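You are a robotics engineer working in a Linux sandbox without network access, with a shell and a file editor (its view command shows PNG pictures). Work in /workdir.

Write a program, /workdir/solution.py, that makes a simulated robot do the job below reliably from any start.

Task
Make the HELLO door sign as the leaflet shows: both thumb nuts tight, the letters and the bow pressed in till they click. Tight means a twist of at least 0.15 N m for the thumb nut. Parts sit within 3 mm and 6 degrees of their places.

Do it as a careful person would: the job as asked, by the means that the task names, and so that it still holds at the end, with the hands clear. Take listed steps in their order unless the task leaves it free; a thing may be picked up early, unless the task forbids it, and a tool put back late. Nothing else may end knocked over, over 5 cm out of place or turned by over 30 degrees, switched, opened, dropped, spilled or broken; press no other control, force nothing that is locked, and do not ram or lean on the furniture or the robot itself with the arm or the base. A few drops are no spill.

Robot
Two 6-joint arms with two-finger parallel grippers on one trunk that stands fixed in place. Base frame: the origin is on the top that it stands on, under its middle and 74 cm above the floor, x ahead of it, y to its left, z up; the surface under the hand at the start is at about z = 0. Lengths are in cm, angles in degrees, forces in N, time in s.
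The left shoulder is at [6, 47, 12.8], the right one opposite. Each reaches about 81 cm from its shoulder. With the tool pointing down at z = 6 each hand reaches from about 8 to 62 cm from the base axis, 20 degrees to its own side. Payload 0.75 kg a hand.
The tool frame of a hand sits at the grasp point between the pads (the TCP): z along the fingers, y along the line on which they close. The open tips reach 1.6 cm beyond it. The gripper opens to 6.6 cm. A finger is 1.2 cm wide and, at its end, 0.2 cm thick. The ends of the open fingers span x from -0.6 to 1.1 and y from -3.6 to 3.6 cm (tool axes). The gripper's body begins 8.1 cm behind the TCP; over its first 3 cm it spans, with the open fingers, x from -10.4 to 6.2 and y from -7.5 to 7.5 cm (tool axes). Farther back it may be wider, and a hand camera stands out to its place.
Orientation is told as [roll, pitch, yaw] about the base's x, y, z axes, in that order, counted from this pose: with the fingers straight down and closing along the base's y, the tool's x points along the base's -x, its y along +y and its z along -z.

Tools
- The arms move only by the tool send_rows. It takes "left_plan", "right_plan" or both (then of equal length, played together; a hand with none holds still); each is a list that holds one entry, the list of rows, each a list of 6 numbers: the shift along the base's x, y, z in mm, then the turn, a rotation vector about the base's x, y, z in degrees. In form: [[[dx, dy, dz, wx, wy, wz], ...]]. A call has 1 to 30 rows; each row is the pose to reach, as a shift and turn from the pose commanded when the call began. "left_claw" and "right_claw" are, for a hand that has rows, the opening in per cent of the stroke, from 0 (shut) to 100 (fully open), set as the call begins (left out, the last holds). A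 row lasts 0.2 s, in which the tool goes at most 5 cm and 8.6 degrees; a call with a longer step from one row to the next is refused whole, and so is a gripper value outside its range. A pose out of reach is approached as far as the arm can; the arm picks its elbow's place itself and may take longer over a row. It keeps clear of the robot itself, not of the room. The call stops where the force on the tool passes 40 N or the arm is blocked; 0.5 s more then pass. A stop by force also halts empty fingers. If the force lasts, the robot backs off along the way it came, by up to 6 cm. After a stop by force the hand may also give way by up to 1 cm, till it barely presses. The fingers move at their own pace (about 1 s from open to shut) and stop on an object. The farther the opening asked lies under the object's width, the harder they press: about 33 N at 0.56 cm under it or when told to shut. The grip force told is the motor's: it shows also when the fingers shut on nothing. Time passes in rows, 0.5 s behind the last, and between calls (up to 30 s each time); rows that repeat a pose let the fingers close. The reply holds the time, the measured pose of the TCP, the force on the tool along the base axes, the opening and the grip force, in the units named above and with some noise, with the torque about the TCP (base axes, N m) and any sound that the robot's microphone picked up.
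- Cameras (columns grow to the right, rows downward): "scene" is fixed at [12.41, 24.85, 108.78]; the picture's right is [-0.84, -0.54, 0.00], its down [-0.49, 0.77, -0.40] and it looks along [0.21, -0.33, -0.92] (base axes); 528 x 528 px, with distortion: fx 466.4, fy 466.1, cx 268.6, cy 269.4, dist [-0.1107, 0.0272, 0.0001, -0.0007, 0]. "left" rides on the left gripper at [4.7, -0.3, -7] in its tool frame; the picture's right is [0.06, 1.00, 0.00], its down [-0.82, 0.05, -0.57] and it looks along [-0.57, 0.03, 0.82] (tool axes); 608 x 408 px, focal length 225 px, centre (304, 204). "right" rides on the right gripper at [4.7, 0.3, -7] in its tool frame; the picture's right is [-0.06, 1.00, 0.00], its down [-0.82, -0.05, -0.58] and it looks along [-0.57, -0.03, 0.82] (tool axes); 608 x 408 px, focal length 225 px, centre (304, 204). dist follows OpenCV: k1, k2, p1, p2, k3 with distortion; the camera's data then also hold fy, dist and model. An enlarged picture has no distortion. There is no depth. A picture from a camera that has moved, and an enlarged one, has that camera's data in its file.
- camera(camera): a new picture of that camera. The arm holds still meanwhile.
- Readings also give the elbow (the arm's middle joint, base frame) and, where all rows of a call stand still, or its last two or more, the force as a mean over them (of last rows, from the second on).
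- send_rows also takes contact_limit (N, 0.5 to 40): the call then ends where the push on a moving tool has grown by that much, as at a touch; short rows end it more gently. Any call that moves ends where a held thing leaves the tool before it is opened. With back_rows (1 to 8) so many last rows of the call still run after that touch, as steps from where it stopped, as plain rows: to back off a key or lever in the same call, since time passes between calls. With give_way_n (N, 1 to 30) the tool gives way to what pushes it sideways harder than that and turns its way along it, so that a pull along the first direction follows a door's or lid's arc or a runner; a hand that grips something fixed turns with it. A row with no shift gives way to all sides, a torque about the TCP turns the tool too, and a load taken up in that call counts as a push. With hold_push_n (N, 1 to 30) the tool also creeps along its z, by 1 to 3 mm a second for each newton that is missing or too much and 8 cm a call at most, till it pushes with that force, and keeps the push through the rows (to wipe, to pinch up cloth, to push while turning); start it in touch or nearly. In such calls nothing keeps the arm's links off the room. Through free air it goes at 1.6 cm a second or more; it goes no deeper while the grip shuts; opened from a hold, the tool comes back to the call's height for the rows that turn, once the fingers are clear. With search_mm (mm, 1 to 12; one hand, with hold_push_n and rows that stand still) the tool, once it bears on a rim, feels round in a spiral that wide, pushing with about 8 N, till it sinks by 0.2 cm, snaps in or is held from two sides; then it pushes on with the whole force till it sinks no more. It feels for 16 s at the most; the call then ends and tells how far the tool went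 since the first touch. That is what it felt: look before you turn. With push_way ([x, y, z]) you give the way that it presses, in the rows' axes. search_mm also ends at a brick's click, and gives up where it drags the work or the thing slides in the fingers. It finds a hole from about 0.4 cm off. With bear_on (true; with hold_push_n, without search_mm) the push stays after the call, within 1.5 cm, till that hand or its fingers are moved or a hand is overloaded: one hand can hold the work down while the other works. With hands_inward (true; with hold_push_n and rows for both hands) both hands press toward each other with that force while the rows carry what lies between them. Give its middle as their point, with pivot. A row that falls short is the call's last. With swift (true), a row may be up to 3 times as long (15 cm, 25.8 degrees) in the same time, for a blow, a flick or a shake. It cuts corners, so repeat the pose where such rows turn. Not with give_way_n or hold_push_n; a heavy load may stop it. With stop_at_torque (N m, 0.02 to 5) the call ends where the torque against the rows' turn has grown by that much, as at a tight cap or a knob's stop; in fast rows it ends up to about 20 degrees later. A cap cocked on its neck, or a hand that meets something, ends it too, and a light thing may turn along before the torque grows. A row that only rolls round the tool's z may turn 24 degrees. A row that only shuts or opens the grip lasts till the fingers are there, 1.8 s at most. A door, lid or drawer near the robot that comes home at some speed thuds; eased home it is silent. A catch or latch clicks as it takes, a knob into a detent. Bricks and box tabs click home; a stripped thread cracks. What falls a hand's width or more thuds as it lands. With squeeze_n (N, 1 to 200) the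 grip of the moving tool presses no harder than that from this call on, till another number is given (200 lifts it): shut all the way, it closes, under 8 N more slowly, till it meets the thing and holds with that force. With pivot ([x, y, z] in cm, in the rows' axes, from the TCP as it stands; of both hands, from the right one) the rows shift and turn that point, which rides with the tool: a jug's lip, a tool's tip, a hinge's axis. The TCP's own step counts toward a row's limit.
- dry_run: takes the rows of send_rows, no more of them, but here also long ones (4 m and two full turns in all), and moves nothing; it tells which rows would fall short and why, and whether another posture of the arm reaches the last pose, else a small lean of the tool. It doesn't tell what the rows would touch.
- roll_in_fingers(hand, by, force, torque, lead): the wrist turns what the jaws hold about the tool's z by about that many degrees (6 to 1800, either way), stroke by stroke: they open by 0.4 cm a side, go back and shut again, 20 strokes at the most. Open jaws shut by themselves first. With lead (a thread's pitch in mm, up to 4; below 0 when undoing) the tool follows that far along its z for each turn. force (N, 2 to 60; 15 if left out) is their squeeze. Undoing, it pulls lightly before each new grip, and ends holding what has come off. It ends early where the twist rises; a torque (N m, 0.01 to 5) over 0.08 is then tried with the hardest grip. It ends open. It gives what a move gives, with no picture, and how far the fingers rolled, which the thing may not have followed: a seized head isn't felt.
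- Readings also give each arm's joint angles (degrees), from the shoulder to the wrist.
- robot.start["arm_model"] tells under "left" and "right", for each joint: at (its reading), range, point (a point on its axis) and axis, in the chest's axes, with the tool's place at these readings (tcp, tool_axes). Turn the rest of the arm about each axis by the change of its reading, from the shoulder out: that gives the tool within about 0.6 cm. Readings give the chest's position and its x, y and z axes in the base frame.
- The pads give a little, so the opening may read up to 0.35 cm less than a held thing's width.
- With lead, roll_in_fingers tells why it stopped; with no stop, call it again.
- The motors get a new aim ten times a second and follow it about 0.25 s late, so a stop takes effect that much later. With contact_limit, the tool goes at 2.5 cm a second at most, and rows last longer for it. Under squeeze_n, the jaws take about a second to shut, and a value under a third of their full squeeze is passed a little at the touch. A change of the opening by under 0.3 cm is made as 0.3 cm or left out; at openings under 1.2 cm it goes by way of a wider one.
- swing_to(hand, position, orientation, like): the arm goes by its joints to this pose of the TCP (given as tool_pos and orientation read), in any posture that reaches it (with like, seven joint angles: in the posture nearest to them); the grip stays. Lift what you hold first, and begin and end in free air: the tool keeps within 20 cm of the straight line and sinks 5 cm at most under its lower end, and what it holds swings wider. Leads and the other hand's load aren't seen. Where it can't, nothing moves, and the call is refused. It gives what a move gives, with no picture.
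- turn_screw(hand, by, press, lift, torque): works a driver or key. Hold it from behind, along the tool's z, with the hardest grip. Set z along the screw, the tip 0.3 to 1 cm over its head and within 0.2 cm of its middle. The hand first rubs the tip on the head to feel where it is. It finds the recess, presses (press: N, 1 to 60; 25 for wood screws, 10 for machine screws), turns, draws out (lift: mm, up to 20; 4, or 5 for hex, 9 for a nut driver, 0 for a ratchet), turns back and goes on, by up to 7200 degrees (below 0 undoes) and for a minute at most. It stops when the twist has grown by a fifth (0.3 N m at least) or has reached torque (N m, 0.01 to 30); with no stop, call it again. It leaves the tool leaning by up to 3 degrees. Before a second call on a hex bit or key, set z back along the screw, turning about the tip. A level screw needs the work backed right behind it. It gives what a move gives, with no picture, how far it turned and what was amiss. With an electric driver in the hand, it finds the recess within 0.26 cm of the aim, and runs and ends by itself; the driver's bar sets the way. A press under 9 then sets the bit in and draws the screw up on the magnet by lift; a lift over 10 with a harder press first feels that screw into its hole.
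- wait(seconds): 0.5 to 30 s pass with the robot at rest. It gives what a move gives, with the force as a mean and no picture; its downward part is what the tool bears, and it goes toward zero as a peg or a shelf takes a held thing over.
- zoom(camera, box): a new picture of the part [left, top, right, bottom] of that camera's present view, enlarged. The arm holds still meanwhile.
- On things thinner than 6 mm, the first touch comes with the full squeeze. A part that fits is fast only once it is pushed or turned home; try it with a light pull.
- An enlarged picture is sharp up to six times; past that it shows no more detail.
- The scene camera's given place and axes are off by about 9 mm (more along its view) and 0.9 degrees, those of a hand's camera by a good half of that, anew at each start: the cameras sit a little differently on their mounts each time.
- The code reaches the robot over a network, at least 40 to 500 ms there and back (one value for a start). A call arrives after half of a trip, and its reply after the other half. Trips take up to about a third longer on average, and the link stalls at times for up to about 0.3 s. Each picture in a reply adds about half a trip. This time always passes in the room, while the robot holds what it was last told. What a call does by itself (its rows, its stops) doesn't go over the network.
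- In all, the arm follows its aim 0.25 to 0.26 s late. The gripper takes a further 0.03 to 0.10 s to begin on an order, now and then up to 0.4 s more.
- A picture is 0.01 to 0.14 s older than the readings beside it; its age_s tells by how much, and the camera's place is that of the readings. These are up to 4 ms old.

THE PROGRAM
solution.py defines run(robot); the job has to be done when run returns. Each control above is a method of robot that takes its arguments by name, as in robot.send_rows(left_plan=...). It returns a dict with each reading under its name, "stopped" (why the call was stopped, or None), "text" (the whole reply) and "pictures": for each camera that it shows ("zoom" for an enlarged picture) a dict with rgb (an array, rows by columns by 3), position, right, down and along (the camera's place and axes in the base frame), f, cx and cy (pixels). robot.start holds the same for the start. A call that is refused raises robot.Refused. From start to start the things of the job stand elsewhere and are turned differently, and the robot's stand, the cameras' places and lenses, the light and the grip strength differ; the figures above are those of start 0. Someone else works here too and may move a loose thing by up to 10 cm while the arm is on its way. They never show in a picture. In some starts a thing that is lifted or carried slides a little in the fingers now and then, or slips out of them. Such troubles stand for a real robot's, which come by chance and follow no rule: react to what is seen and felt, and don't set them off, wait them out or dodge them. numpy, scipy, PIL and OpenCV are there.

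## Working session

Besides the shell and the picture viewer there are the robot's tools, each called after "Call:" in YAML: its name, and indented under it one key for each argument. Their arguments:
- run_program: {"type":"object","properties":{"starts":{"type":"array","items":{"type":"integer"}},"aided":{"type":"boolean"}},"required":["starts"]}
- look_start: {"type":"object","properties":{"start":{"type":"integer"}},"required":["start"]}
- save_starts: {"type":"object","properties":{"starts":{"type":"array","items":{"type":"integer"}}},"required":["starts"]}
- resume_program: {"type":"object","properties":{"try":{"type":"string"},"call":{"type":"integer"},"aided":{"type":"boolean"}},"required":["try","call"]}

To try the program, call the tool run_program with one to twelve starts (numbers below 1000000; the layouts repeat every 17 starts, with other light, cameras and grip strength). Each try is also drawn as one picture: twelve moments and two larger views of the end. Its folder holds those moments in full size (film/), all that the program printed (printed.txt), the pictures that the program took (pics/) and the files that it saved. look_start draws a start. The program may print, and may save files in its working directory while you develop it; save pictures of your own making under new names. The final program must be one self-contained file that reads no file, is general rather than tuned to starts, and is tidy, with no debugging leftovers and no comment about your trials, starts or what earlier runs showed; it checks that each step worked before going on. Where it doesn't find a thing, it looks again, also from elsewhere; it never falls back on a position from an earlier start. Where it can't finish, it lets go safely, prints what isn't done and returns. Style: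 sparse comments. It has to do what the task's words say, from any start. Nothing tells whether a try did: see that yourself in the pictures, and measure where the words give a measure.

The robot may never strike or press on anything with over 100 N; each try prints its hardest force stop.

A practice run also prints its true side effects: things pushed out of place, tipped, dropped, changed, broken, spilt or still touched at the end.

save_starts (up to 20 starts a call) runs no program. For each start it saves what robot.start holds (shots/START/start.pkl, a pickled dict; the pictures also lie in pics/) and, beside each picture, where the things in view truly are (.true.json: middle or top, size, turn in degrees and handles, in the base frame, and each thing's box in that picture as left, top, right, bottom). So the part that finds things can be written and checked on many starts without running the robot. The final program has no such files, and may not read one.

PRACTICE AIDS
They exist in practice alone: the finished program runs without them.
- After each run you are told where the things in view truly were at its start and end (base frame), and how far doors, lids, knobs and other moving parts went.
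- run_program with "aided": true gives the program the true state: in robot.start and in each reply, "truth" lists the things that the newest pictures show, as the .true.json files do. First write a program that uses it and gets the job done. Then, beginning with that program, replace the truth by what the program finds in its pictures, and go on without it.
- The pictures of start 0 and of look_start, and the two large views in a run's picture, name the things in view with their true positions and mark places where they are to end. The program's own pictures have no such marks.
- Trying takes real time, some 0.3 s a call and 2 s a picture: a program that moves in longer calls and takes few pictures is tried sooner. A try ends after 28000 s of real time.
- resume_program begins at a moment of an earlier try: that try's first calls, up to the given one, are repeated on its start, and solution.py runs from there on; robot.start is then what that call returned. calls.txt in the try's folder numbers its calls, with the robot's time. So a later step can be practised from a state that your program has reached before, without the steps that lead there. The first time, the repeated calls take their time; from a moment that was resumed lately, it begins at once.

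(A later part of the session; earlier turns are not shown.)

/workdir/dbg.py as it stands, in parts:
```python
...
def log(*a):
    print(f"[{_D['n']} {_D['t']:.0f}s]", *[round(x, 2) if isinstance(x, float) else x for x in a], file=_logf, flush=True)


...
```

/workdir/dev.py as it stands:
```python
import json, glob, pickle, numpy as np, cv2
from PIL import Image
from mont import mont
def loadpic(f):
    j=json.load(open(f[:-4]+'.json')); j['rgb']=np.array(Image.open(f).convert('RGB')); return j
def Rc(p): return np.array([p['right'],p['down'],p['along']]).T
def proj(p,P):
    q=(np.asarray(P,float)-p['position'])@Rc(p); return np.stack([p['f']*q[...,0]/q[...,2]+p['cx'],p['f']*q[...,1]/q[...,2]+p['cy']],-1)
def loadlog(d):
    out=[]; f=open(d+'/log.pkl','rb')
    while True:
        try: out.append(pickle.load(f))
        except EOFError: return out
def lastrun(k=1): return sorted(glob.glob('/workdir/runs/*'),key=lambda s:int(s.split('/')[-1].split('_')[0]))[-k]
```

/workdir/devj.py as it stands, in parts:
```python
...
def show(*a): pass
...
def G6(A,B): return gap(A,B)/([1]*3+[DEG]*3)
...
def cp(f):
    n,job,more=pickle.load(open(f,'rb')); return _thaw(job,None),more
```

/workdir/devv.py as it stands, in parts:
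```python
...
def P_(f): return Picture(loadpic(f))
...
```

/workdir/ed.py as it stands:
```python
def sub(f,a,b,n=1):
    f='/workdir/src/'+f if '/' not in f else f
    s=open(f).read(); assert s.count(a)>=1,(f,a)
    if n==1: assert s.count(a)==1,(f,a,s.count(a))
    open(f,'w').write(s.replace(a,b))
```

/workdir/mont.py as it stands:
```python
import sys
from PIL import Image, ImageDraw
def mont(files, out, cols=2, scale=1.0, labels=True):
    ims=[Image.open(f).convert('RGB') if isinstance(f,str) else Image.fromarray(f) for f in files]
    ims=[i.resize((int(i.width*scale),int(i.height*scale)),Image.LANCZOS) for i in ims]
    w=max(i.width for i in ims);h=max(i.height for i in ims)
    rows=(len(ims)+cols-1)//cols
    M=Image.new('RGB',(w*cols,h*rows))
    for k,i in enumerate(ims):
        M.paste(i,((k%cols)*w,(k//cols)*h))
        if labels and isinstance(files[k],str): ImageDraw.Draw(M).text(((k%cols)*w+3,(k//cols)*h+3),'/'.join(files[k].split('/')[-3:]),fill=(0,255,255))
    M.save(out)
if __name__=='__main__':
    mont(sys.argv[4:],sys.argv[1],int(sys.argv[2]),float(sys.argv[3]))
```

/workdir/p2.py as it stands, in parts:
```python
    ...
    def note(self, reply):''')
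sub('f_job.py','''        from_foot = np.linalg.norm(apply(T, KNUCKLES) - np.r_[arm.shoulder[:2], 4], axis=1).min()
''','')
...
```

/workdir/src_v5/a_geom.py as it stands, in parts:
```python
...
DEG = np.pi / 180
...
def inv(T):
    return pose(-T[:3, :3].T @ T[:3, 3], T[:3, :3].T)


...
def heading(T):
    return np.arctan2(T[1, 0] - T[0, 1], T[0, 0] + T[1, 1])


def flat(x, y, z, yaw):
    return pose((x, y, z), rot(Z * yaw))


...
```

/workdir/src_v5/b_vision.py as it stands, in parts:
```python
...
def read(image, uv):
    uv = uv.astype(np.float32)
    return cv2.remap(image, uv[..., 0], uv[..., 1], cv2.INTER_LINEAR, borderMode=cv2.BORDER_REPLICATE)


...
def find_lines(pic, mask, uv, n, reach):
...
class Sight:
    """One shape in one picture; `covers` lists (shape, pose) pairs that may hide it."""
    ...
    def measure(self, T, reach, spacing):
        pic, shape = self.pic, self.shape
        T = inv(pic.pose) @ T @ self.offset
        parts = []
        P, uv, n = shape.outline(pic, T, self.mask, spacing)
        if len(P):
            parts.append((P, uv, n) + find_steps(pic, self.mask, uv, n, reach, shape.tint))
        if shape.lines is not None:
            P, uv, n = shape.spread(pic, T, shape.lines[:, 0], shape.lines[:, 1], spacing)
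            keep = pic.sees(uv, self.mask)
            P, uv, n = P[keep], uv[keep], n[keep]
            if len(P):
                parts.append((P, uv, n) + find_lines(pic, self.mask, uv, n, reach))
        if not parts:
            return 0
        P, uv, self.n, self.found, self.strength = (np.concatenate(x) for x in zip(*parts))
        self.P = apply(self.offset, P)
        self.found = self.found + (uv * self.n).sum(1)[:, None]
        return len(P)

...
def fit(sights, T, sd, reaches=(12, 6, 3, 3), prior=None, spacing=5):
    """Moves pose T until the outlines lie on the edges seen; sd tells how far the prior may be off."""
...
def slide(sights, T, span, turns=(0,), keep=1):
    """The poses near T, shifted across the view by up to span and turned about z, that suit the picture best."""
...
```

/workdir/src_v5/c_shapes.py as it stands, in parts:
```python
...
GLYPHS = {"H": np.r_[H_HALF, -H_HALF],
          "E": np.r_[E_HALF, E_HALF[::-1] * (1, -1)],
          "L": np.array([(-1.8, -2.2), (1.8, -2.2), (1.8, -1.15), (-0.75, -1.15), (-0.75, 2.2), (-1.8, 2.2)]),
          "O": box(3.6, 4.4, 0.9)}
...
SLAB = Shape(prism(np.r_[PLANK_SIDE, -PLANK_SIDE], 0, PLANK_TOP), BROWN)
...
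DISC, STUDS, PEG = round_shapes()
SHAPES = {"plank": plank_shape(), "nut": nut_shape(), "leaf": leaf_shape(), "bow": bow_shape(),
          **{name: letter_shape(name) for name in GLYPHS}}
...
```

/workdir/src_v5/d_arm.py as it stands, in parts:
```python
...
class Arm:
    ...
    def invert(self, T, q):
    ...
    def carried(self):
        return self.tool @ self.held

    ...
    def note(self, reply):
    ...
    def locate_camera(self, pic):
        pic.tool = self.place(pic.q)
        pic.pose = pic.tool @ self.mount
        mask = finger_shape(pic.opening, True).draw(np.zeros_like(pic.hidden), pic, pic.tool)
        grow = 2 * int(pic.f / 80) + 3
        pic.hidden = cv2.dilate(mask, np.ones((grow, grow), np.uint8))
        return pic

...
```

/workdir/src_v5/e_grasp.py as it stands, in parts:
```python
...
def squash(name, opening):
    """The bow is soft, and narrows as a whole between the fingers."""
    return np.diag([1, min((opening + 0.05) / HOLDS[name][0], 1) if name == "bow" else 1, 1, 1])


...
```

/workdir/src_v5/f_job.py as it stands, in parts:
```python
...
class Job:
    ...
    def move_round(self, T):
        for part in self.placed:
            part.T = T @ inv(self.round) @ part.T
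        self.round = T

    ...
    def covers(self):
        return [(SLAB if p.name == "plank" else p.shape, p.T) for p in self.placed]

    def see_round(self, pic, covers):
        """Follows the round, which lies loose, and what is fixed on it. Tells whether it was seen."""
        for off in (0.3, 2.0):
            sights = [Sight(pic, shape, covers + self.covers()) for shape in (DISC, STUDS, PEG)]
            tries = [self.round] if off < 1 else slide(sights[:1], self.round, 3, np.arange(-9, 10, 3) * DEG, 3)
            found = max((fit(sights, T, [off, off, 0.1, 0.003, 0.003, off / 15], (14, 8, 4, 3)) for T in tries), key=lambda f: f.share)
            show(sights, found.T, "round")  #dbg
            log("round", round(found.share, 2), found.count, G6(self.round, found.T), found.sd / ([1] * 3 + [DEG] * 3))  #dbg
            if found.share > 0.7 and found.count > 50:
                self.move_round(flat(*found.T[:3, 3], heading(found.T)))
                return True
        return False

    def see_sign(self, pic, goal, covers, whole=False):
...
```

```bash
cd /workdir && cat > an12.py <<'E'
import glob,re,sys
import numpy as np
for d in sorted(glob.glob('runs/02[6-9]_start*')+glob.glob('runs/03*_start*')):
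    try: L=open(d+'/log.txt').read().split('\n')
    except: continue
    out=[]
    for i,l in enumerate(L):
        if 'ENTERED nut' in l:
            dep=float(L[i-1].split()[4]) if 'PECK' in L[i-1] else None
            zs=[]
            for m in L[i+1:]:
                if 'checkpoint' in m or 'SLIP' in m: break
                if 'seated? nut' in m: zs.append(float(m.split('[')[2].split()[2]))
            out.append(f"{dep} -> {zs[:2]}..{zs[-1:]} n{len(zs)}")
    print(d[5:],' | '.join(out))
E
python3 an12.py | tail -40
```

```text
026_start10 0.17 -> [0.7, 0.56]..[0.16] n8 | 0.2 -> [0.65, 0.52]..[0.09] n8
026_start11 0.17 -> [0.72, 0.59]..[0.09] n8 | 0.35 -> [0.61, 0.51]..[0.03] n8
026_start12 0.2 -> [0.75, 0.66]..[0.14] n8 | 0.14 -> [0.66, 0.72]..[0.13] n8
026_start13 0.18 -> [0.74, 0.76]..[0.13] n9 | 0.14 -> [0.7, 0.71]..[0.19] n8
026_start14 0.15 -> [0.76, 0.64]..[0.16] n8 | 0.25 -> [0.62, 0.49]..[0.08] n8
026_start15 
026_start16 0.2 -> [0.75, 0.64]..[0.13] n8 | 0.29 -> [0.6, 0.49]..[0.1] n8
026_start3 0.17 -> [0.72, 0.64]..[0.14] n9 | 0.16 -> [0.65, 0.56]..[0.14] n8
026_start4 0.29 -> [0.64, 0.55]..[0.12] n8 | 0.32 -> [0.55, 0.44]..[0.03] n8
026_start8 0.15 -> [0.73, 0.61]..[0.16] n8 | 0.23 -> [0.63, 0.53]..[0.12] n8
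026_start9 0.22 -> [0.7, 0.59]..[0.1] n8 | 0.37 -> [0.58, 0.47]..[0.03] n7
027_start13 
027_start2 
027_start4 
027_start9 
028_start10 
029_start17 0.26 -> [0.72, 0.56]..[0.08] n8 | 0.3 -> [0.64, 0.51]..[0.12] n7
029_start18 0.17 -> [0.69, 0.6]..[0.16] n8 | 0.29 -> [0.59, 0.51]..[0.1] n8
029_start19 0.17 -> [0.73, 0.6]..[0.12] n8 | 0.23 -> [0.67, 0.57]..[0.17] n8
029_start20 0.2 -> [0.74, 0.78]..[0.17] n10 | 0.18 -> [0.7, 0.59]..[0.17] n7
029_start21 0.28 -> [0.59, 0.48]..[0.05] n7 | 0.31 -> [0.61, 0.53]..[0.07] n7
029_start22 0.21 -> [0.71, 0.62]..[0.12] n8 | 0.26 -> [0.55, 0.39]..[-0.01] n8
029_start23 0.19 -> [0.73, 0.59]..[0.11] n8 | 0.19 -> [0.7, 0.58]..[0.16] n9
029_start24 0.18 -> [0.71, 0.61]..[0.16] n8 | 0.32 -> [0.59, 0.48]..[0.03] n8
029_start25 0.38 -> [0.72, 0.77]..[0.51] n15 | 0.2 -> [0.67, 0.49]..[0.08] n7
029_start27 0.16 -> [0.75, 0.63]..[0.16] n8 | 0.2 -> [0.67, 0.53]..[0.08] n8
029_start28 0.2 -> [0.75, 0.66]..[0.17] n8 | 0.25 -> [0.61, 0.53]..[0.06] n8
029_start32 0.24 -> [0.72, 0.62]..[0.12] n8 | 0.2 -> [0.59, 0.44]..[0.02] n8
030_start26 0.18 -> [0.75, 0.62]..[0.12] n8 | 0.15 -> [0.69, 0.6]..[0.18] n8
030_start29 0.23 -> [0.66, 0.52]..[0.06] n8 | 0.19 -> [0.72, 0.61]..[0.18] n10
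030_start30 0.14 -> [0.77, 0.66]..[0.15] n8 | 0.2 -> [0.66, 0.55]..[0.14] n8
030_start31 0.18 -> [0.69, 0.61]..[0.03] n8 | 0.22 -> [0.72, 0.62]..[0.18] n8
030_start33 0.14 -> [0.76, 0.62]..[0.15] n8 | 0.15 -> [0.62, 0.5]..[0.06] n8
030_start36 0.19 -> [0.7, 0.6]..[0.09] n8 | 0.21 -> [0.69, 0.58]..[0.16] n8
030_start38 0.27 -> [0.62, 0.5]..[0.09] n8 | 0.22 -> [0.6, 0.41]..[0.19] n15
030_start40 0.15 -> [0.7, 0.59]..[0.09] n8 | 0.16 -> [0.6, 0.51]..[0.07] n8
030_start42 0.2 -> [0.69, 0.61]..[0.15] n8 | 0.16 -> [0.7, 0.58]..[0.16] n8
030_start44 0.14 -> [0.74, 0.62]..[0.16] n8
030_start45 0.14 -> [0.78, 0.66]..[0.17] n8 | 0.28 -> [0.65, 0.55]..[0.14] n7
030_start49 0.2 -> [0.71, 0.59]..[0.11] n8 | 0.3 -> [0.53, 0.44]..[0.04] n8
```

```bash
cd /workdir && ls runs/030_start29/o0259* runs/030_start29/o0289* runs/030_start44/o0203* && python3 mont.py m.png 2 1.0 $(ls runs/030_start29/o0259*round.jpg | head -1) $(ls runs/030_start29/o0289*round.jpg | head -1) runs/030_start44/o0203*round.jpg runs/030_start29/o0249_*round.jpg
```

```text
runs/030_start29/o0259_083round.jpg
runs/030_start29/o0259_084round.jpg
runs/030_start29/o0289_092round.jpg
runs/030_start29/o0289_093round.jpg
runs/030_start44/o0203_052round.jpg
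```

View /workdir/m.png

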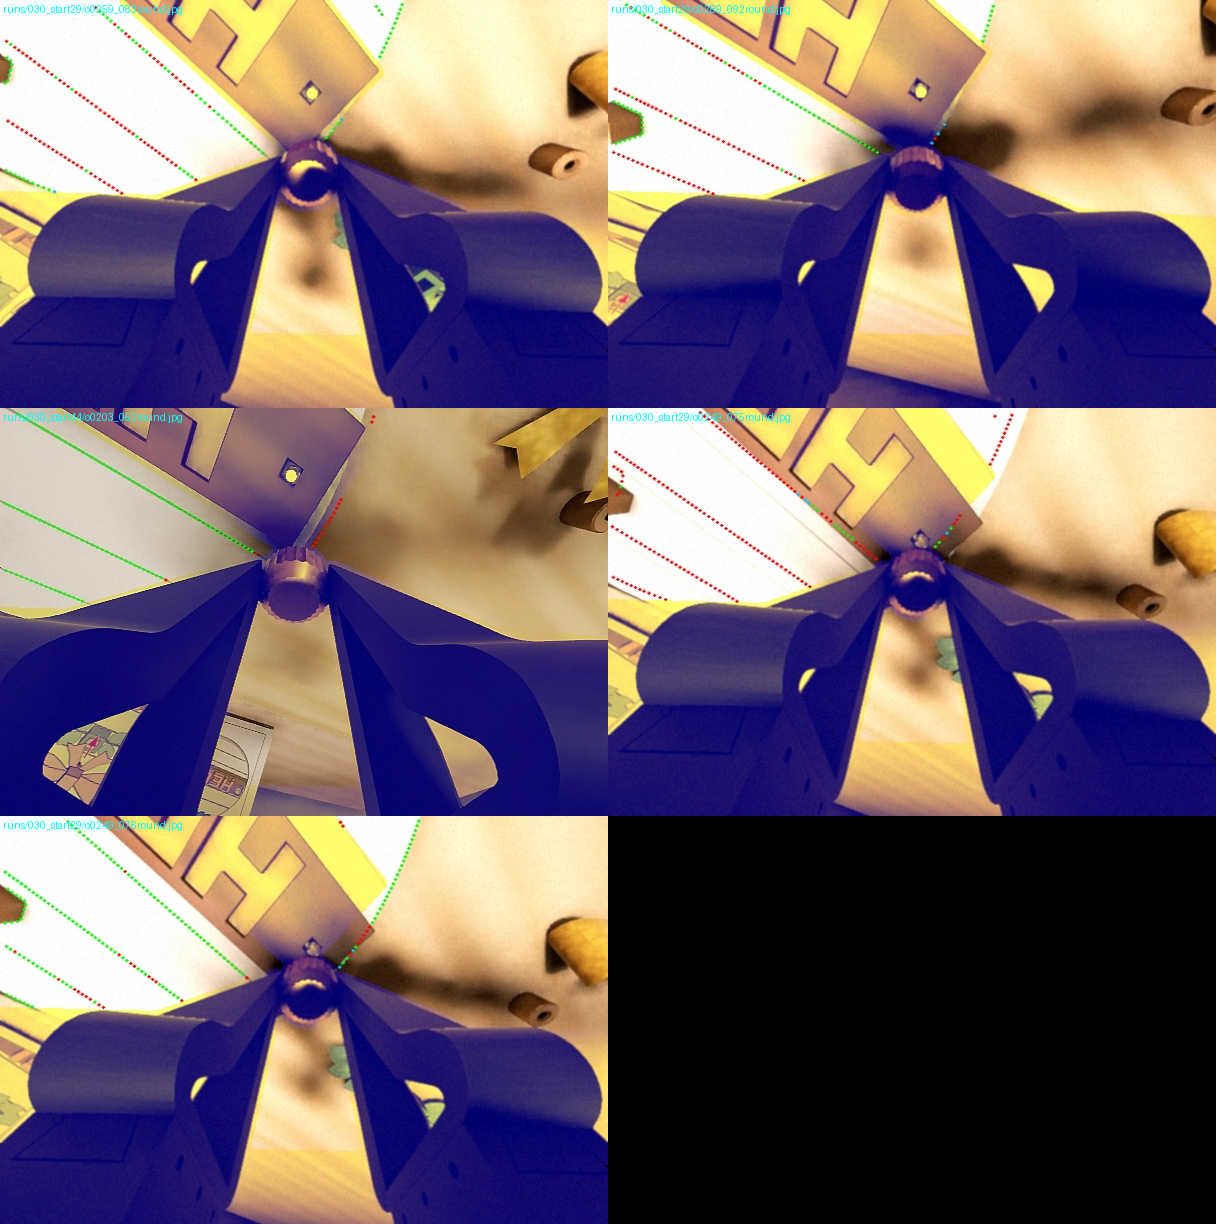

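```bash
cd /workdir && ls runs/030_start44/pics | head -8; ls runs/030_start44/pics | wc -l; ls runs/030_start44 | grep -v "^o\|^k" ; head -5 runs/030_start44/calls.txt; cat devv.py; cat runs/030_start44/pics/$(ls runs/030_start44/pics | grep json | sed -n 12p) | head -40
```

```text
000_left.json
000_left.png
000_right.json
000_right.png
000_scene.json
000_scene.png
001_scene.json
001_scene.png
412
calls.txt
cp_held0.pkl
cp_held1.pkl
cp_held2.pkl
cp_step0.pkl
cp_step1.pkl
cp_step2.pkl
film
film.png
log.pkl
log.txt
pics
printed.txt
solution.py
trace.pkl
1 0.1 s camera
2 0.5 s zoom
3 2.9 s send_rows
4 6.2 s send_rows
5 6.3 s camera
import sys,os
from dev import *
for _f in sorted(glob.glob('/workdir/src/[a-e]*.py')): exec(compile(open(_f).read(),_f,'exec'))
from scipy.optimize import least_squares
np.set_printoptions(precision=3,suppress=True,linewidth=200)
def P_(f): return Picture(loadpic(f))
def darkmask(pic,th=45):
    m=(pic.smooth.max(2)<th).astype(np.uint8)
    m=cv2.morphologyEx(m,cv2.MORPH_OPEN,np.ones((7,7),np.uint8))
    pic.hidden=cv2.dilate(m,np.ones((13,13),np.uint8)); return pic
def overlay(items,scale=1,img=None):
    pic=items[0][0].pic
    im=cv2.resize(pic.rgb.astype(np.uint8),None,fx=scale,fy=scale,interpolation=cv2.INTER_CUBIC)
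    im[cv2.resize(items[0][0].mask,None,fx=scale,fy=scale,interpolation=cv2.INTER_NEAREST)>0,2]=110
    for s,T in items:
        if not s.measure(T,3,5): continue
        miss,w,J=s.residuals(T,1.2); uv=pic.project(apply(T,s.P))
        for p,m,ww in zip(uv,miss,w):
            c=(0,255,0) if ww>0 and abs(m)<1 else (255,255,0) if ww>0 and abs(m)<2 else (255,0,0)
            cv2.circle(im,tuple((((p+.5)*scale-.5)*8).astype(int)),8,c,-1,cv2.LINE_AA,3)
    return im
def bundle(g,views,rounds=(6,4,3,3),gsd=0.3,verbose=True):
    """views: dict(make=g->[Sight], T, sd?, prior?); joint refinement of geometry g and poses"""
    g=np.array(g,float); g0=g.copy(); gsd=np.ones(len(g))*gsd
    for reach in rounds:
        H=np.diag(1/gsd**2); b=H@(g0-g)
        for v in views:
            S=v['make'](g); pert=[v['make'](g+np.eye(len(g))[k]*1e-3) for k in range(len(g))]
            sd=np.array(v.get('sd',[2,2,2,.3,.3,.3])); prior=v.get('prior',v['T'])
            f=fit(S,v['T'],sd,(reach,reach),prior); v['T']=f.T; v['fit']=f; v['S']=S
            A=np.diag(1/sd**2); B=np.zeros((6,len(g))); C=np.zeros((len(g),len(g))); ra=A@gap(f.T,prior); rc=np.zeros(len(g))
            for si,s in enumerate(S):
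                if not s.measure(f.T,reach,4): continue
                sc=max(1.2,reach*.4); miss,w,J=s.residuals(f.T,sc); w=w*s.shape.weight/sc**2
                def segs(q):
                    sh=q.shape; a,b=(sh.a,sh.b) if sh.lines is None else (np.r_[sh.a,sh.lines[:,0]],np.r_[sh.b,sh.lines[:,1]])
                    return apply(q.offset,a),apply(q.offset,b)
                a,bb=segs(s); d=bb-a
                tt=np.clip(((s.P[:,None]-a)*d).sum(2)/((d*d).sum(1)+1e-12),0,1); e=np.linalg.norm(a+tt[...,None]*d-s.P[:,None],axis=2).argmin(1); tt=tt[np.arange(len(e)),e][:,None]
                G=np.zeros((len(e),len(g)))
                for k in range(len(g)):
                    a2,b2=segs(pert[k][si]); G[:,k]=(((a2-a)[e]*(1-tt)+(b2-bb)[e]*tt)*J[:,:3]).sum(1)/1e-3
                A+=J.T@(J*w[:,None]);B+=J.T@(G*w[:,None]);C+=G.T@(G*w[:,None]);ra+=J.T@(w*miss);rc+=G.T@(w*miss)
            Ai=np.linalg.inv(A); H+=C-B.T@Ai@B; b+=rc-B.T@Ai@ra
        g=g+np.linalg.solve(H,b)
    if verbose: print('g',g,'\nsd',np.sqrt(np.diag(np.linalg.inv(H))),'\nshare',np.array([v['fit'].share for v in views]).round(2))
    return g
R0=np.diag([-1.,1,-1])
def toolof(r,h): return pose(r[h+'_tool_pos'],Rotation.from_euler('xyz',r[h+'_orientation'],degrees=True).as_matrix()@R0)
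def logged_pics(d):
    """[(Picture, camera name, last reading, file)] of a logged run"""
    L=loadlog(d); out=[]; files={}
    for f in glob.glob(d+'/pics/*.json'):
        if 'true' in f: continue
        j=json.load(open(f)); files[(tuple(np.round(j['position'],2)),round(j['f'],1),round(j['cx']),round(j['cy']))]=files.get((tuple(np.round(j['position'],2)),round(j['f'],1),round(j['cx']),round(j['cy'])),[])+[f[:-5]+'.png']
    last=L[0][2]
    for n,kw,r in L:
        if 'right_tool_pos' in r: last=r
        for c,p in r['pictures'].items():
            k=(tuple(np.round(p['position'],2)),round(p['f'],1),round(p['cx']),round(p['cy']))
            if k not in files or not files[k]: continue
            files[k].sort(); f=files[k].pop(0)
            out.append((P_(f),kw.get('camera',c),last,f))
    return out
def grid(p,k=1.3,stepp=50):
    im=cv2.resize(p.rgb.astype(np.uint8),None,fx=k,fy=k,interpolation=cv2.INTER_CUBIC); W,H=p.size
    for x in range(0,W,stepp):
        cv2.putText(im,str(x),(int(x*k),10),0,.35,(255,0,0))
        for y in range(0,H,stepp): cv2.drawMarker(im,(int(x*k),int(y*k)),(0,120,255),cv2.MARKER_CROSS,7)
    for y in range(0,H,stepp): cv2.putText(im,str(y),(0,int(y*k)),0,.35,(255,0,0))
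    return im
def kept(f):
    d,more=pickle.load(open(f,'rb')); p=Picture.__new__(Picture); p.__dict__.update(d); p.rgb=p.rgb.astype(np.float32); p.smooth=cv2.GaussianBlur(p.rgb,(0,0),.7); p.more=more; return p
def traces(d):
    out=[]; f=open(d+'/trace.pkl','rb')
    while True:
        try: out.append(pickle.load(f))
        except EOFError: return out
{"position": [27.41, 8.25, 19.8], "right": [0.8411, 0.5408, 0.0002], "down": [0.4438, -0.6904, 0.5714], "along": [0.3092, -0.4805, -0.8206], "f": 224.8, "cx": 304.0, "cy": 204.0, "age_s": 0.017}
```

```bash
cd /workdir && python3 - <<'E'
from ed import sub
sub('b_vision.py','''            if len(P):
                parts.append((P, uv, n) + find_lines(pic, self.mask, uv, n, reach))
''','''            if len(P):
                found, strength = find_lines(pic, self.mask, uv, n, reach)
                glare = (strength[:, 0] == 0) & (read(pic.smooth, uv[None])[0].min(1) > 247)
                parts.append([x[~glare] for x in (P, uv, n, found, strength)])
''')
sub('f_job.py','''        for off in (0.3, 2.0):
            sights = [Sight(pic, shape, covers + self.covers()) for shape in (DISC, STUDS, PEG)]
            tries = [self.round] if off < 1 else slide(sights[:1], self.round, 3, np.arange(-9, 10, 3) * DEG, 3)
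            found = max((fit(sights, T, [off, off, 0.1, 0.003, 0.003, off / 15], (14, 8, 4, 3)) for T in tries), key=lambda f: f.share)
            show(sights, found.T, "round")  #dbg
            log("round", round(found.share, 2), found.count, G6(self.round, found.T), found.sd / ([1] * 3 + [DEG] * 3))  #dbg
            if found.share > 0.7 and found.count > 50:
                self.move_round(flat(*found.T[:3, 3], heading(found.T)))
                return True
        return False
''','''        plank = [Sight(pic, p.shape, covers + self.covers()[1:], inv(self.round) @ p.T) for p in self.placed[:1]]
        sights = plank + [Sight(pic, shape, covers + self.covers()) for shape in (DISC, STUDS, PEG)]
        attempt = lambda T, off: fit(sights, T, [off, off, 0.1, 0.003, 0.003, off / 15], (14, 8, 4, 3))
        found = attempt(self.round, 0.3)
        if found.share < 0.85 or found.sd[:2].max() > 0.1:
            tries = slide(sights[:len(plank) + 1], self.round, 3, np.arange(-9, 10, 3) * DEG, 3)
            found = max([found] + [attempt(T, 2.0) for T in tries], key=lambda f: f.share)
        show(sights, found.T, "round")  #dbg
        log("round", round(found.share, 2), found.count, G6(self.round, found.T), found.sd / ([1] * 3 + [DEG] * 3))  #dbg
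        seen = found.share > 0.7 and found.count > 50 and found.sd[:2].max() < 0.1
        if seen:
            self.move_round(flat(*found.T[:3, 3], heading(found.T)))
        return seen
''')
E
cat > g_sr.py <<'E'
from devj import *
import sys,re,devj,multiprocessing as mp
def one(d):
    out=[]
    L=open(d+'/log.txt').read().split('\n'); R=loadlog(d)
    files={}
    for f in glob.glob(d+'/pics/*.json'):
        j=json.load(open(f)); files.setdefault((tuple(np.round(j['position'],2)),round(j['f'],1)),[]).append(f[:-5]+'.png')
    for f in sorted(glob.glob(d+'/cp_held*.pkl')):
        n0,job,more=pickle.load(open(f,'rb'))
        old=next((l for l in L if re.match(r'\[\d+ \d+s\] round ',l) and int(l[1:].split()[0])>n0),None)
        if not old: continue
        n=int(old[1:].split()[0]); p=list(R[n][2]['pictures'].values())[0]
        fl=sorted(files[(tuple(np.round(p['position'],2)),round(p['f'],1))])[0]
        res=[]
        for pert in [np.eye(4),flat(0.5,0,0,0),flat(-1.2,0.6,0,3*DEG)]:
            j=cp(f)[0]; arm=j.left if j.left.load else j.right
            pic=P_(fl); last=next(R[k][2] for k in range(n,0,-1) if R[k][0]=='send_rows')
            arm.note(last); arm.q=pic.q=arm.invert(pic.given@inv(arm.nominal_mount),arm.q); pic.opening=arm.opening; arm.locate_camera(pic)
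            name=arm.load; R0_=j.round.copy(); j.move_round(j.round@pert)
            got=[]; devj.log=lambda *a:got.append(a); globals()['log']=devj.log
            ok=j.see_round(pic,[(SLAB if name=='plank' else SHAPES[name],arm.carried@squash(name,arm.opening))])
            res.append((ok,got[-1][1],got[-1][2],G6(R0_,j.round)[[0,1,2,5]],got[-1][4][:2].max()))
        dev=max(np.abs(r[3][:2]-res[0][3][:2]).max() if r[0] else 0 for r in res)
        out.append((d[5:],n,name,old.split('] round ')[1][:50],res,dev))
    return out
if __name__=='__main__':
    cv2.setNumThreads(1)
    with mp.Pool(4) as P: A=sum(P.map(one,sorted(glob.glob('runs/029_start*')+glob.glob('runs/030_start*'))),[])
    print(len(A),'share pct',np.percentile([a[4][0][1] for a in A],[0,5,25,50]),'ok',[sum(a[4][k][0] for a in A) for k in range(3)])
    for a in A:
        if not all(r[0] for r in a[4]) or a[5]>0.06 or a[4][0][1]<0.8 or '44' in a[0]:
            print(a[0],a[1],a[2],'old',a[3],'dev %.2f'%a[5]); print('    ',[(r[0],r[1],r[2],r[3].round(2).tolist(),round(r[4],2)) for r in a[4]])
E
nproc; time python3 g_sr.py 2>&1 | tail -50 | cut -c1-260
```

```text
2
030_start30 625 bow old 0.93 214 [-0.02 -0.01 -0.02 -0.11  0.   -0.05] [0. dev 0.11
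     [(np.True_, 0.92, 239, [-0.02, -0.02, -0.02, -0.03], np.float64(0.07)), (np.True_, 0.89, 250, [0.09, -0.02, -0.03, -0.06], np.float64(0.03)), (np.True_, 0.81, 306, [0.09, -0.03, -0.02, -0.19], np.float64(0.05))]
030_start31 76 nut old 1.0 159 [ 0.08 -0.06 -0.   -0.08 -0.03  0.15] [0.0 dev 0.00
     [(np.True_, 0.94, 235, [0.08, -0.07, -0.01, 0.16], np.float64(0.02)), (np.True_, 0.94, 226, [0.08, -0.07, -0.01, 0.17], np.float64(0.02)), (False, 0.1, 191, [-1.2, 0.6, 0.0, 3.0], np.float64(0.15))]
030_start31 505 leaf old 0.98 166 [ 0.04  0.04  0.01 -0.31 -0.09 -0.03] [0. dev 0.19
     [(np.True_, 0.96, 197, [0.05, 0.03, 0.02, -0.0], np.float64(0.02)), (np.True_, 0.86, 215, [0.24, 0.02, 0.02, -0.15], np.float64(0.02)), (False, 0.53, 285, [-1.2, 0.6, 0.0, 3.0], np.float64(0.03))]
030_start31 556 bow old 0.92 213 [ 0.02 -0.    0.01 -0.24 -0.03 -0.09] [0. dev 0.09
     [(np.True_, 0.92, 236, [0.02, -0.01, 0.01, -0.04], np.float64(0.07)), (np.True_, 0.89, 262, [0.09, -0.01, 0.0, -0.09], np.float64(0.02)), (np.True_, 0.74, 309, [0.11, -0.02, 0.0, -0.13], np.float64(0.03))]
030_start33 57 plank old 0.93 262 [-0.    0.04 -0.01  0.07  0.02 -0.15] [0. dev 0.51
     [(np.True_, 0.93, 262, [-0.0, 0.04, -0.01, -0.15], np.float64(0.03)), (np.True_, 0.93, 261, [0.01, 0.04, -0.01, -0.13], np.float64(0.03)), (np.True_, 0.74, 257, [-0.51, 0.03, -0.01, 0.04], np.float64(0.06))]
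030_start33 544 leaf old 0.77 196 [-0.01 -0.09  0.01 -0.16 -0.02 -0.02] [0. dev 0.07
     [(np.True_, 0.78, 215, [-0.01, -0.1, 0.01, -0.03], np.float64(0.03)), (np.True_, 0.75, 221, [0.06, -0.09, 0.02, 0.36], np.float64(0.03)), (np.True_, 0.79, 264, [-0.02, -0.09, 0.01, -0.1], np.float64(0.03))]
030_start33 592 bow old 0.91 206 [-0.02  0.01  0.02 -0.09 -0.01 -0.04] [0. dev 0.08
     [(np.True_, 0.91, 233, [-0.03, 0.0, 0.02, 0.04], np.float64(0.06)), (np.True_, 0.85, 251, [0.05, 0.0, 0.01, 0.03], np.float64(0.03)), (np.True_, 0.76, 288, [0.05, -0.0, 0.02, -0.06], np.float64(0.04))]
030_start36 81 nut old 0.99 135 [ 0.02 -0.16 -0.04 -0.05  0.01  0.16] [0. dev 0.00
     [(np.True_, 0.88, 205, [0.02, -0.16, -0.05, 0.17], np.float64(0.02)), (np.True_, 0.88, 196, [0.02, -0.16, -0.05, 0.17], np.float64(0.02)), (False, 0.27, 166, [-1.2, 0.6, 0.0, 3.0], np.float64(0.15))]
030_start36 539 leaf old 0.97 147 [ 0.04  0.09  0.08 -0.27 -0.06  0.05] [0. dev 0.06
     [(np.True_, 0.92, 182, [0.04, 0.08, 0.09, 0.06], np.float64(0.03)), (np.True_, 0.88, 205, [0.09, 0.08, 0.09, 0.36], np.float64(0.01)), (False, 0.47, 282, [-1.2, 0.6, 0.0, 3.0], np.float64(0.03))]
030_start38 55 plank old 1.0 260 [ 0.05  0.08 -0.    0.06  0.04 -0.15] [0.0 dev 0.08
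     [(np.True_, 1.0, 260, [0.05, 0.08, -0.0, -0.15], np.float64(0.03)), (np.True_, 1.0, 260, [0.06, 0.08, -0.0, -0.13], np.float64(0.03)), (np.True_, 0.92, 256, [-0.03, 0.07, -0.0, -0.08], np.float64(0.05))]
030_start38 907 H old 0.99 322 [ 0.41 -0.04 -0.02  0.1  -0.    0.39] [0. dev 0.00
     [(np.True_, 0.99, 573, [0.42, -0.03, -0.02, 0.4], np.float64(0.01)), (np.True_, 0.99, 573, [0.42, -0.03, -0.02, 0.39], np.float64(0.01)), (False, 0.66, 587, [-1.2, 0.6, 0.0, 3.0], np.float64(0.16))]
030_start40 60 plank old 0.92 243 [-0.   -0.02 -0.01  0.09 -0.04 -0.1 ] [0. dev 0.54
     [(np.True_, 0.92, 243, [-0.0, -0.02, -0.01, -0.1], np.float64(0.03)), (np.True_, 0.9, 245, [0.01, -0.01, -0.01, -0.07], np.float64(0.03)), (np.True_, 0.7, 250, [-0.54, -0.03, -0.01, 0.12], np.float64(0.06))]
030_start40 509 leaf old 0.85 176 [ 0.06 -0.03 -0.01 -0.04  0.03 -0.12] [0. dev 0.11
     [(np.True_, 0.84, 200, [0.06, -0.04, -0.01, -0.14], np.float64(0.03)), (np.True_, 0.85, 215, [0.16, -0.03, -0.01, 0.36], np.float64(0.02)), (np.True_, 0.77, 265, [0.06, -0.03, -0.01, -0.12], np.float64(0.03))]
030_start42 419 L old 0.99 313 [ 0.07  0.13 -0.06 -0.18  0.   -0.03] [0. dev 0.00
     [(np.True_, 0.92, 482, [-0.0, 0.13, -0.06, -0.18], np.float64(0.01)), (np.True_, 0.92, 474, [0.0, 0.13, -0.06, -0.18], np.float64(0.01)), (False, 0.7, 496, [-1.2, 0.6, 0.0, 3.0], np.float64(0.03))]
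030_start42 572 leaf old 0.99 220 [-0.25 -0.14  0.01  0.04 -0.18 -0.25] [0. dev 0.28
     [(np.True_, 0.93, 253, [-0.25, -0.15, 0.01, -0.26], np.float64(0.02)), (np.True_, 0.88, 261, [0.03, -0.16, 0.01, -0.37], np.float64(0.02)), (np.True_, 0.77, 301, [-0.26, -0.14, 0.01, -0.29], np.float64(0.03))]
030_start42 629 bow old 0.96 250 [ 0.01  0.07 -0.03  0.12 -0.11  0.01] [0. dev 0.18
     [(np.True_, 0.97, 275, [0.01, 0.06, -0.03, 0.03], np.float64(0.07)), (np.True_, 0.88, 290, [0.19, 0.06, -0.03, -0.05], np.float64(0.03)), (np.True_, 0.85, 322, [-0.11, 0.06, -0.02, 0.06], np.float64(0.07))]
030_start44 54 plank old 1.0 221 [ 0.    0.14 -0.06 -0.04 -0.05  0.05] [0.0 dev 0.01
     [(np.True_, 1.0, 221, [0.0, 0.14, -0.06, 0.05], np.float64(0.03)), (np.True_, 1.0, 222, [0.01, 0.14, -0.06, 0.07], np.float64(0.03)), (np.True_, 1.0, 221, [0.0, 0.14, -0.06, 0.05], np.float64(0.03))]
030_start44 78 nut old 1.0 165 [-0.   -0.16  0.09 -0.01 -0.05 -0.06] [0.0 dev 0.00
     [(np.True_, 0.99, 264, [-0.03, -0.15, 0.08, -0.1], np.float64(0.02)), (np.True_, 0.99, 264, [-0.03, -0.15, 0.08, -0.11], np.float64(0.02)), (np.True_, 0.96, 267, [-0.03, -0.15, 0.09, -0.11], np.float64(0.02))]
030_start44 664 nut old 0.86 122 [-0.    0.01 -0.    0.01 -0.    0.03] [0. dev 0.02
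     [(np.True_, 0.98, 235, [0.55, 0.08, -0.11, 0.07], np.float64(0.02)), (np.True_, 0.98, 245, [0.55, 0.08, -0.11, 0.07], np.float64(0.02)), (np.True_, 0.98, 236, [0.55, 0.1, -0.15, 0.14], np.float64(0.02))]
030_start45 57 plank old 1.0 222 [-0.05  0.05  0.    0.04  0.03 -0.12] [0.0 dev 0.19
     [(np.True_, 1.0, 222, [-0.05, 0.05, 0.0, -0.12], np.float64(0.03)), (np.True_, 1.0, 221, [-0.05, 0.05, 0.0, -0.1], np.float64(0.03)), (np.True_, 0.89, 222, [-0.24, 0.04, -0.0, 0.01], np.float64(0.07))]
030_start45 506 leaf old 0.98 211 [-0.06 -0.19  0.01 -0.22 -0.17 -0.03] [0. dev 0.32
     [(np.True_, 0.91, 253, [-0.06, -0.2, 0.01, -0.03], np.float64(0.02)), (np.True_, 0.91, 249, [0.26, -0.21, 0.01, -0.15], np.float64(0.02)), (np.True_, 0.76, 300, [-0.07, -0.2, 0.02, -0.07], np.float64(0.02))]
030_start45 555 bow old 0.94 233 [ 0.06 -0.06 -0.01 -0.16 -0.08 -0.23] [0. dev 0.17
     [(np.True_, 0.94, 259, [0.06, -0.07, -0.01, -0.2], np.float64(0.06)), (np.True_, 0.89, 270, [0.23, -0.07, -0.01, -0.27], np.float64(0.03)), (np.True_, 0.79, 315, [0.08, -0.08, -0.0, -0.36], np.float64(0.07))]
030_start49 85 nut old 1.0 159 [ 0.02 -0.13 -0.05 -0.03  0.02  0.22] [0.0 dev 0.00
     [(np.True_, 1.0, 230, [0.02, -0.13, -0.06, 0.21], np.float64(0.02)), (np.True_, 1.0, 215, [0.02, -0.13, -0.06, 0.22], np.float64(0.02)), (False, 0.6, 216, [-1.2, 0.6, 0.0, 3.0], np.float64(0.05))]
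030_start49 526 leaf old 0.98 199 [ 0.05 -0.17  0.03 -0.15 -0.01 -0.94] [0. dev 0.29
     [(np.True_, 0.96, 226, [0.04, -0.18, 0.03, -0.96], np.float64(0.02)), (np.True_, 0.9, 241, [0.05, -0.18, 0.03, -0.95], np.float64(0.02)), (np.True_, 0.71, 288, [-0.24, -0.16, 0.04, -0.86], np.float64(0.03))]
030_start49 580 bow old 0.88 207 [ 0.01  0.02 -0.   -0.09  0.    0.02] [0. dev 0.09
     [(np.True_, 0.9, 226, [0.01, 0.02, -0.0, 0.06], np.float64(0.07)), (np.True_, 0.85, 246, [0.09, 0.01, -0.0, 0.01], np.float64(0.03)), (np.True_, 0.8, 282, [0.1, -0.0, -0.0, -0.11], np.float64(0.03))]
real	0m40.071s
user	1m12.895s
sys	0m1.329s
```

```bash
cd /workdir && python3 - <<'E'
from ed import sub
s=open('src/f_job.py').read()
a=s.index('    def see_round('); b=s.index('        log("round", round(found.share')
s=s[:a]+'''    def sign(self, pic, covers, T):
        """What the picture would show of the round at this pose, and of the plank and the letters on it."""
        fixed = [(shape, T @ inv(self.round) @ U) for shape, U in self.covers()]
        parts = [Sight(pic, p.shape, covers + fixed[1:] * (p.name == "plank"), inv(self.round) @ p.T)
                 for p in self.placed if p.name in ("plank", *GLYPHS)]
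        return parts + [Sight(pic, shape, covers + fixed) for shape in (DISC, STUDS, PEG)]

    def see_round(self, pic, covers):
        """Follows the round, which lies loose, and what is fixed on it. Tells whether it was seen."""
        def attempt(T, off):
            sd = [off, off, 0.1, 0.003, 0.003, off / 15]
            near = fit(self.sign(pic, covers, T), T, sd, (14, 8, 4)).T
            return fit(self.sign(pic, covers, near), near, sd, (8, 4, 3), T)

        found = attempt(self.round, 0.3)
        if found.share < 0.85 or found.sd[:2].max() > 0.1:
            rough = [Sight(pic, DISC, covers)] + self.sign(pic, covers, self.round)[:-3]
            tries = slide(rough, self.round, 3, np.arange(-9, 10, 3) * DEG, 3)
            found = max([found] + [attempt(T, 2.0) for T in tries], key=lambda f: f.share)
        show(self.sign(pic, covers, found.T)[::-1], found.T, "round")  #dbg
'''+s[b:]
open('src/f_job.py','w').write(s)
s=open('g_sr.py').read()
s=s.replace("if not all(r[0] for r in a[4]) or a[5]>0.06 or a[4][0][1]<0.8 or '44' in a[0]:","if not all(r[0] for r in a[4][:2]) or a[5]>0.12 or a[4][0][1]<0.78:").replace("[(r[0],r[1],r[2],r[3].round(2).tolist(),round(r[4],2))","[(int(r[0]),r[1],r[2],r[3].round(2).tolist(),round(float(r[4]),2))").replace('Pool(4)','Pool(2)')
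open('g_sr.py','w').write(s)
E
time python3 g_sr.py > v/sr.txt 2>&1; head -50 v/sr.txt | cut -c1-200; wc -l v/sr.txt
```

```text
232 share pct [0.73 0.8  0.89 0.95] ok [np.int64(232), np.int64(231), np.int64(211)]
029_start19 59 plank old 0.95 315 [-0.09 -0.04  0.01 -0.15 -0.03  0.04] [0. dev 0.21
     [(1, 0.93, 122, [-0.07, -0.07, 0.03, 0.12], 0.04), (1, 0.93, 122, [-0.06, -0.07, 0.03, 0.15], 0.04), (1, 0.74, 119, [-0.29, -0.02, -0.02, 0.61], 0.08)]
029_start22 62 plank old 0.99 207 [-0.05 -0.08  0.02  0.03 -0.02 -0.03] [0. dev 0.23
     [(1, 0.99, 207, [-0.05, -0.08, 0.02, -0.03], 0.03), (1, 0.99, 207, [-0.04, -0.08, 0.02, -0.0], 0.03), (1, 0.89, 208, [-0.28, -0.09, 0.02, 0.17], 0.05)]
029_start32 775 leaf old 0.91 240 [-0.05 -0.04  0.02 -0.15 -0.07 -0.13] [0. dev 0.00
     [(1, 0.76, 450, [-0.05, -0.05, 0.02, -0.12], 0.01), (1, 0.76, 450, [-0.05, -0.05, 0.02, -0.13], 0.01), (1, 0.78, 429, [-0.05, -0.05, 0.02, -0.11], 0.01)]
030_start26 56 plank old 0.99 243 [-0.06  0.04  0.02  0.11  0.05 -0.04] [0. dev 0.29
     [(1, 0.99, 243, [-0.06, 0.04, 0.02, -0.04], 0.02), (1, 0.99, 242, [-0.05, 0.04, 0.02, -0.02], 0.02), (1, 0.88, 244, [-0.35, 0.04, 0.02, 0.1], 0.05)]
030_start29 712 bow old 0.74 197 [ 0.02 -0.05 -0.04 -0.04 -0.05  0.08] [0. dev 0.00
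     [(1, 0.73, 376, [-0.02, -0.07, -0.03, 0.19], 0.01), (1, 0.73, 376, [-0.02, -0.07, -0.04, 0.19], 0.01), (0, 0.4, 391, [-1.2, 0.6, 0.0, 3.0], 0.02)]
030_start33 57 plank old 0.93 262 [-0.    0.04 -0.01  0.07  0.02 -0.15] [0. dev 0.30
     [(1, 0.93, 262, [-0.0, 0.04, -0.01, -0.15], 0.03), (1, 0.93, 261, [0.01, 0.04, -0.01, -0.13], 0.03), (1, 0.83, 257, [-0.3, 0.03, -0.01, 0.03], 0.06)]
030_start36 592 bow old 0.84 202 [ 0.02 -0.05  0.04 -0.19 -0.05 -0.22] [0. dev 0.00
     [(1, 0.77, 388, [-0.03, -0.06, 0.04, -0.06], 0.01), (1, 0.77, 387, [-0.03, -0.06, 0.04, -0.06], 0.01), (0, 0.49, 359, [-1.2, 0.6, 0.0, 3.0], 0.02)]
030_start40 60 plank old 0.92 243 [-0.   -0.02 -0.01  0.09 -0.04 -0.1 ] [0. dev 0.33
     [(1, 0.91, 244, [0.0, -0.01, -0.01, -0.1], 0.03), (1, 0.9, 245, [0.01, -0.01, -0.01, -0.07], 0.03), (1, 0.76, 253, [-0.33, -0.03, -0.01, 0.13], 0.06)]
030_start42 419 L old 0.99 313 [ 0.07  0.13 -0.06 -0.18  0.   -0.03] [0. dev 0.31
     [(1, 0.88, 544, [-0.01, 0.13, -0.06, -0.19], 0.01), (1, 0.88, 544, [-0.0, 0.13, -0.06, -0.18], 0.01), (1, 0.81, 544, [-0.32, 0.13, -0.07, -0.05], 0.02)]
030_start42 572 leaf old 0.99 220 [-0.25 -0.14  0.01  0.04 -0.18 -0.25] [0. dev 0.00
     [(1, 0.8, 433, [-0.25, -0.15, 0.01, -0.22], 0.01), (0, 0.57, 441, [0.5, 0.0, 0.0, 0.0], 0.02), (1, 0.79, 407, [-0.25, -0.15, 0.01, -0.19], 0.01)]
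030_start45 57 plank old 1.0 222 [-0.05  0.05  0.    0.04  0.03 -0.12] [0.0 dev 0.12
     [(1, 1.0, 222, [-0.05, 0.05, 0.0, -0.12], 0.03), (1, 1.0, 221, [-0.05, 0.05, 0.0, -0.1], 0.03), (1, 0.91, 228, [-0.18, 0.04, 0.0, -0.02], 0.06)]
030_start45 506 leaf old 0.98 211 [-0.06 -0.19  0.01 -0.22 -0.17 -0.03] [0. dev 0.00
     [(1, 0.74, 427, [-0.04, -0.22, 0.02, 0.1], 0.01), (1, 0.74, 427, [-0.04, -0.22, 0.02, 0.1], 0.01), (0, 0.52, 374, [-1.2, 0.6, 0.0, 3.0], 0.02)]
030_start49 526 leaf old 0.98 199 [ 0.05 -0.17  0.03 -0.15 -0.01 -0.94] [0. dev 0.00
     [(1, 0.76, 409, [0.05, -0.19, 0.04, -0.89], 0.01), (1, 0.78, 408, [0.04, -0.19, 0.03, -0.92], 0.01), (0, 0.52, 386, [-1.2, 0.6, 0.0, 3.0], 0.01)]
27 v/sr.txt
real	1m15.100s
user	2m20.799s
sys	0m1.424s
```

```bash
cd /workdir && python3 - <<'E'
from ed import sub
sub('f_job.py','''        """What the picture would show of the round at this pose, and of the plank and the letters on it."""
        fixed = [(shape, T @ inv(self.round) @ U) for shape, U in self.covers()]
        parts = [Sight(pic, p.shape, covers + fixed[1:] * (p.name == "plank"), inv(self.round) @ p.T)
                 for p in self.placed if p.name in ("plank", *GLYPHS)]
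        return parts + [Sight(pic, shape, covers + fixed) for shape in (DISC, STUDS, PEG)]
''','''        """What the picture would show of the round at this pose, and of the plank on it."""
        fixed = [(shape, T @ inv(self.round) @ U) for shape, U in self.covers()]
        return ([Sight(pic, shape, covers + fixed) for shape in (DISC, STUDS, PEG)]
                + [Sight(pic, p.shape, covers + fixed[1:], inv(self.round) @ p.T) for p in self.placed[:1]])
''')
sub('f_job.py','''            rough = [Sight(pic, DISC, covers)] + self.sign(pic, covers, self.round)[:-3]
''','''            rough = [Sight(pic, DISC, covers)] + self.sign(pic, covers, self.round)[2:]
''')
sub('f_job.py','found.T)[::-1], found.T, "round")','found.T), found.T, "round")')
E
time python3 g_sr.py > v/sr.txt 2>&1; head -40 v/sr.txt | cut -c1-200; wc -l v/sr.txt
```

```text
232 share pct [0.73  0.866 0.93  0.97 ] ok [np.int64(232), np.int64(232), np.int64(226)]
029_start17 508 leaf old 0.96 181 [ 0.05 -0.09 -0.06 -0.1   0.01 -0.06] [0. dev 0.34
     [(1, 0.97, 203, [0.05, -0.1, -0.06, -0.05], 0.03), (1, 0.98, 202, [0.06, -0.1, -0.06, -0.04], 0.03), (1, 0.77, 219, [-0.29, -0.1, -0.05, 0.13], 0.04)]
029_start19 59 plank old 0.95 315 [-0.09 -0.04  0.01 -0.15 -0.03  0.04] [0. dev 0.21
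     [(1, 0.93, 122, [-0.07, -0.07, 0.03, 0.12], 0.04), (1, 0.93, 122, [-0.06, -0.07, 0.03, 0.15], 0.04), (1, 0.74, 119, [-0.29, -0.02, -0.02, 0.61], 0.08)]
029_start21 536 leaf old 0.9 238 [-0.08  0.01  0.06 -0.14 -0.06  0.08] [0.0 dev 0.36
     [(1, 0.88, 261, [-0.09, 0.01, 0.06, 0.08], 0.03), (1, 0.87, 260, [-0.08, 0.01, 0.06, 0.1], 0.03), (1, 0.73, 266, [-0.45, 0.01, 0.07, 0.2], 0.04)]
029_start22 62 plank old 0.99 207 [-0.05 -0.08  0.02  0.03 -0.02 -0.03] [0. dev 0.23
     [(1, 0.99, 207, [-0.05, -0.08, 0.02, -0.03], 0.03), (1, 0.99, 207, [-0.04, -0.08, 0.02, -0.0], 0.03), (1, 0.89, 208, [-0.28, -0.09, 0.02, 0.17], 0.05)]
029_start23 626 bow old 0.89 206 [ 0.08 -0.03 -0.01 -0.06 -0.03 -0.24] [0. dev 0.13
     [(1, 0.9, 223, [0.07, -0.05, -0.0, -0.18], 0.07), (1, 0.89, 221, [0.1, -0.05, -0.0, -0.18], 0.07), (1, 0.79, 244, [-0.06, -0.05, -0.0, 0.11], 0.06)]
029_start24 496 leaf old 0.92 229 [-0.04 -0.05  0.03 -0.22 -0.05 -0.06] [0. dev 0.32
     [(1, 0.87, 249, [-0.04, -0.05, 0.03, -0.06], 0.03), (1, 0.87, 249, [-0.04, -0.05, 0.03, -0.05], 0.03), (1, 0.71, 261, [-0.36, -0.05, 0.04, 0.11], 0.04)]
029_start28 566 leaf old 0.87 227 [ 0.02  0.05  0.01 -0.03  0.01 -0.  ] [0. dev 0.35
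     [(1, 0.89, 254, [0.02, 0.04, 0.01, -0.01], 0.03), (1, 0.89, 253, [0.02, 0.04, 0.01, 0.0], 0.03), (1, 0.72, 258, [-0.33, 0.05, 0.02, 0.14], 0.05)]
030_start26 56 plank old 0.99 243 [-0.06  0.04  0.02  0.11  0.05 -0.04] [0. dev 0.29
     [(1, 0.99, 243, [-0.06, 0.04, 0.02, -0.04], 0.02), (1, 0.99, 242, [-0.05, 0.04, 0.02, -0.02], 0.02), (1, 0.88, 244, [-0.35, 0.04, 0.02, 0.1], 0.05)]
030_start29 712 bow old 0.74 197 [ 0.02 -0.05 -0.04 -0.04 -0.05  0.08] [0. dev 0.00
     [(1, 0.73, 243, [0.02, -0.07, -0.04, 0.13], 0.06), (1, 0.76, 231, [0.02, -0.07, -0.04, 0.14], 0.06), (0, 0.6, 251, [-1.2, 0.6, 0.0, 3.0], 0.08)]
030_start33 592 bow old 0.91 206 [-0.02  0.01  0.02 -0.09 -0.01 -0.04] [0. dev 0.46
     [(1, 0.89, 233, [-0.03, 0.0, 0.02, 0.03], 0.06), (1, 0.9, 234, [0.0, -0.0, 0.02, 0.02], 0.06), (1, 0.77, 244, [-0.49, 0.01, 0.03, 0.27], 0.04)]
030_start38 1088 leaf old 0.91 240 [ 0.   -0.03 -0.01 -0.07  0.03  0.01] [0. dev 0.20
     [(1, 0.89, 272, [0.0, -0.03, -0.01, 0.02], 0.03), (1, 0.89, 273, [0.01, -0.03, -0.01, 0.04], 0.03), (1, 0.8, 280, [-0.19, -0.03, -0.01, 0.1], 0.06)]
030_start45 57 plank old 1.0 222 [-0.05  0.05  0.    0.04  0.03 -0.12] [0.0 dev 0.12
     [(1, 1.0, 222, [-0.05, 0.05, 0.0, -0.12], 0.03), (1, 1.0, 221, [-0.05, 0.05, 0.0, -0.1], 0.03), (1, 0.91, 228, [-0.18, 0.04, 0.0, -0.02], 0.06)]
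25 v/sr.txt
real	0m44.412s
user	1m24.873s
sys	0m0.907s
```

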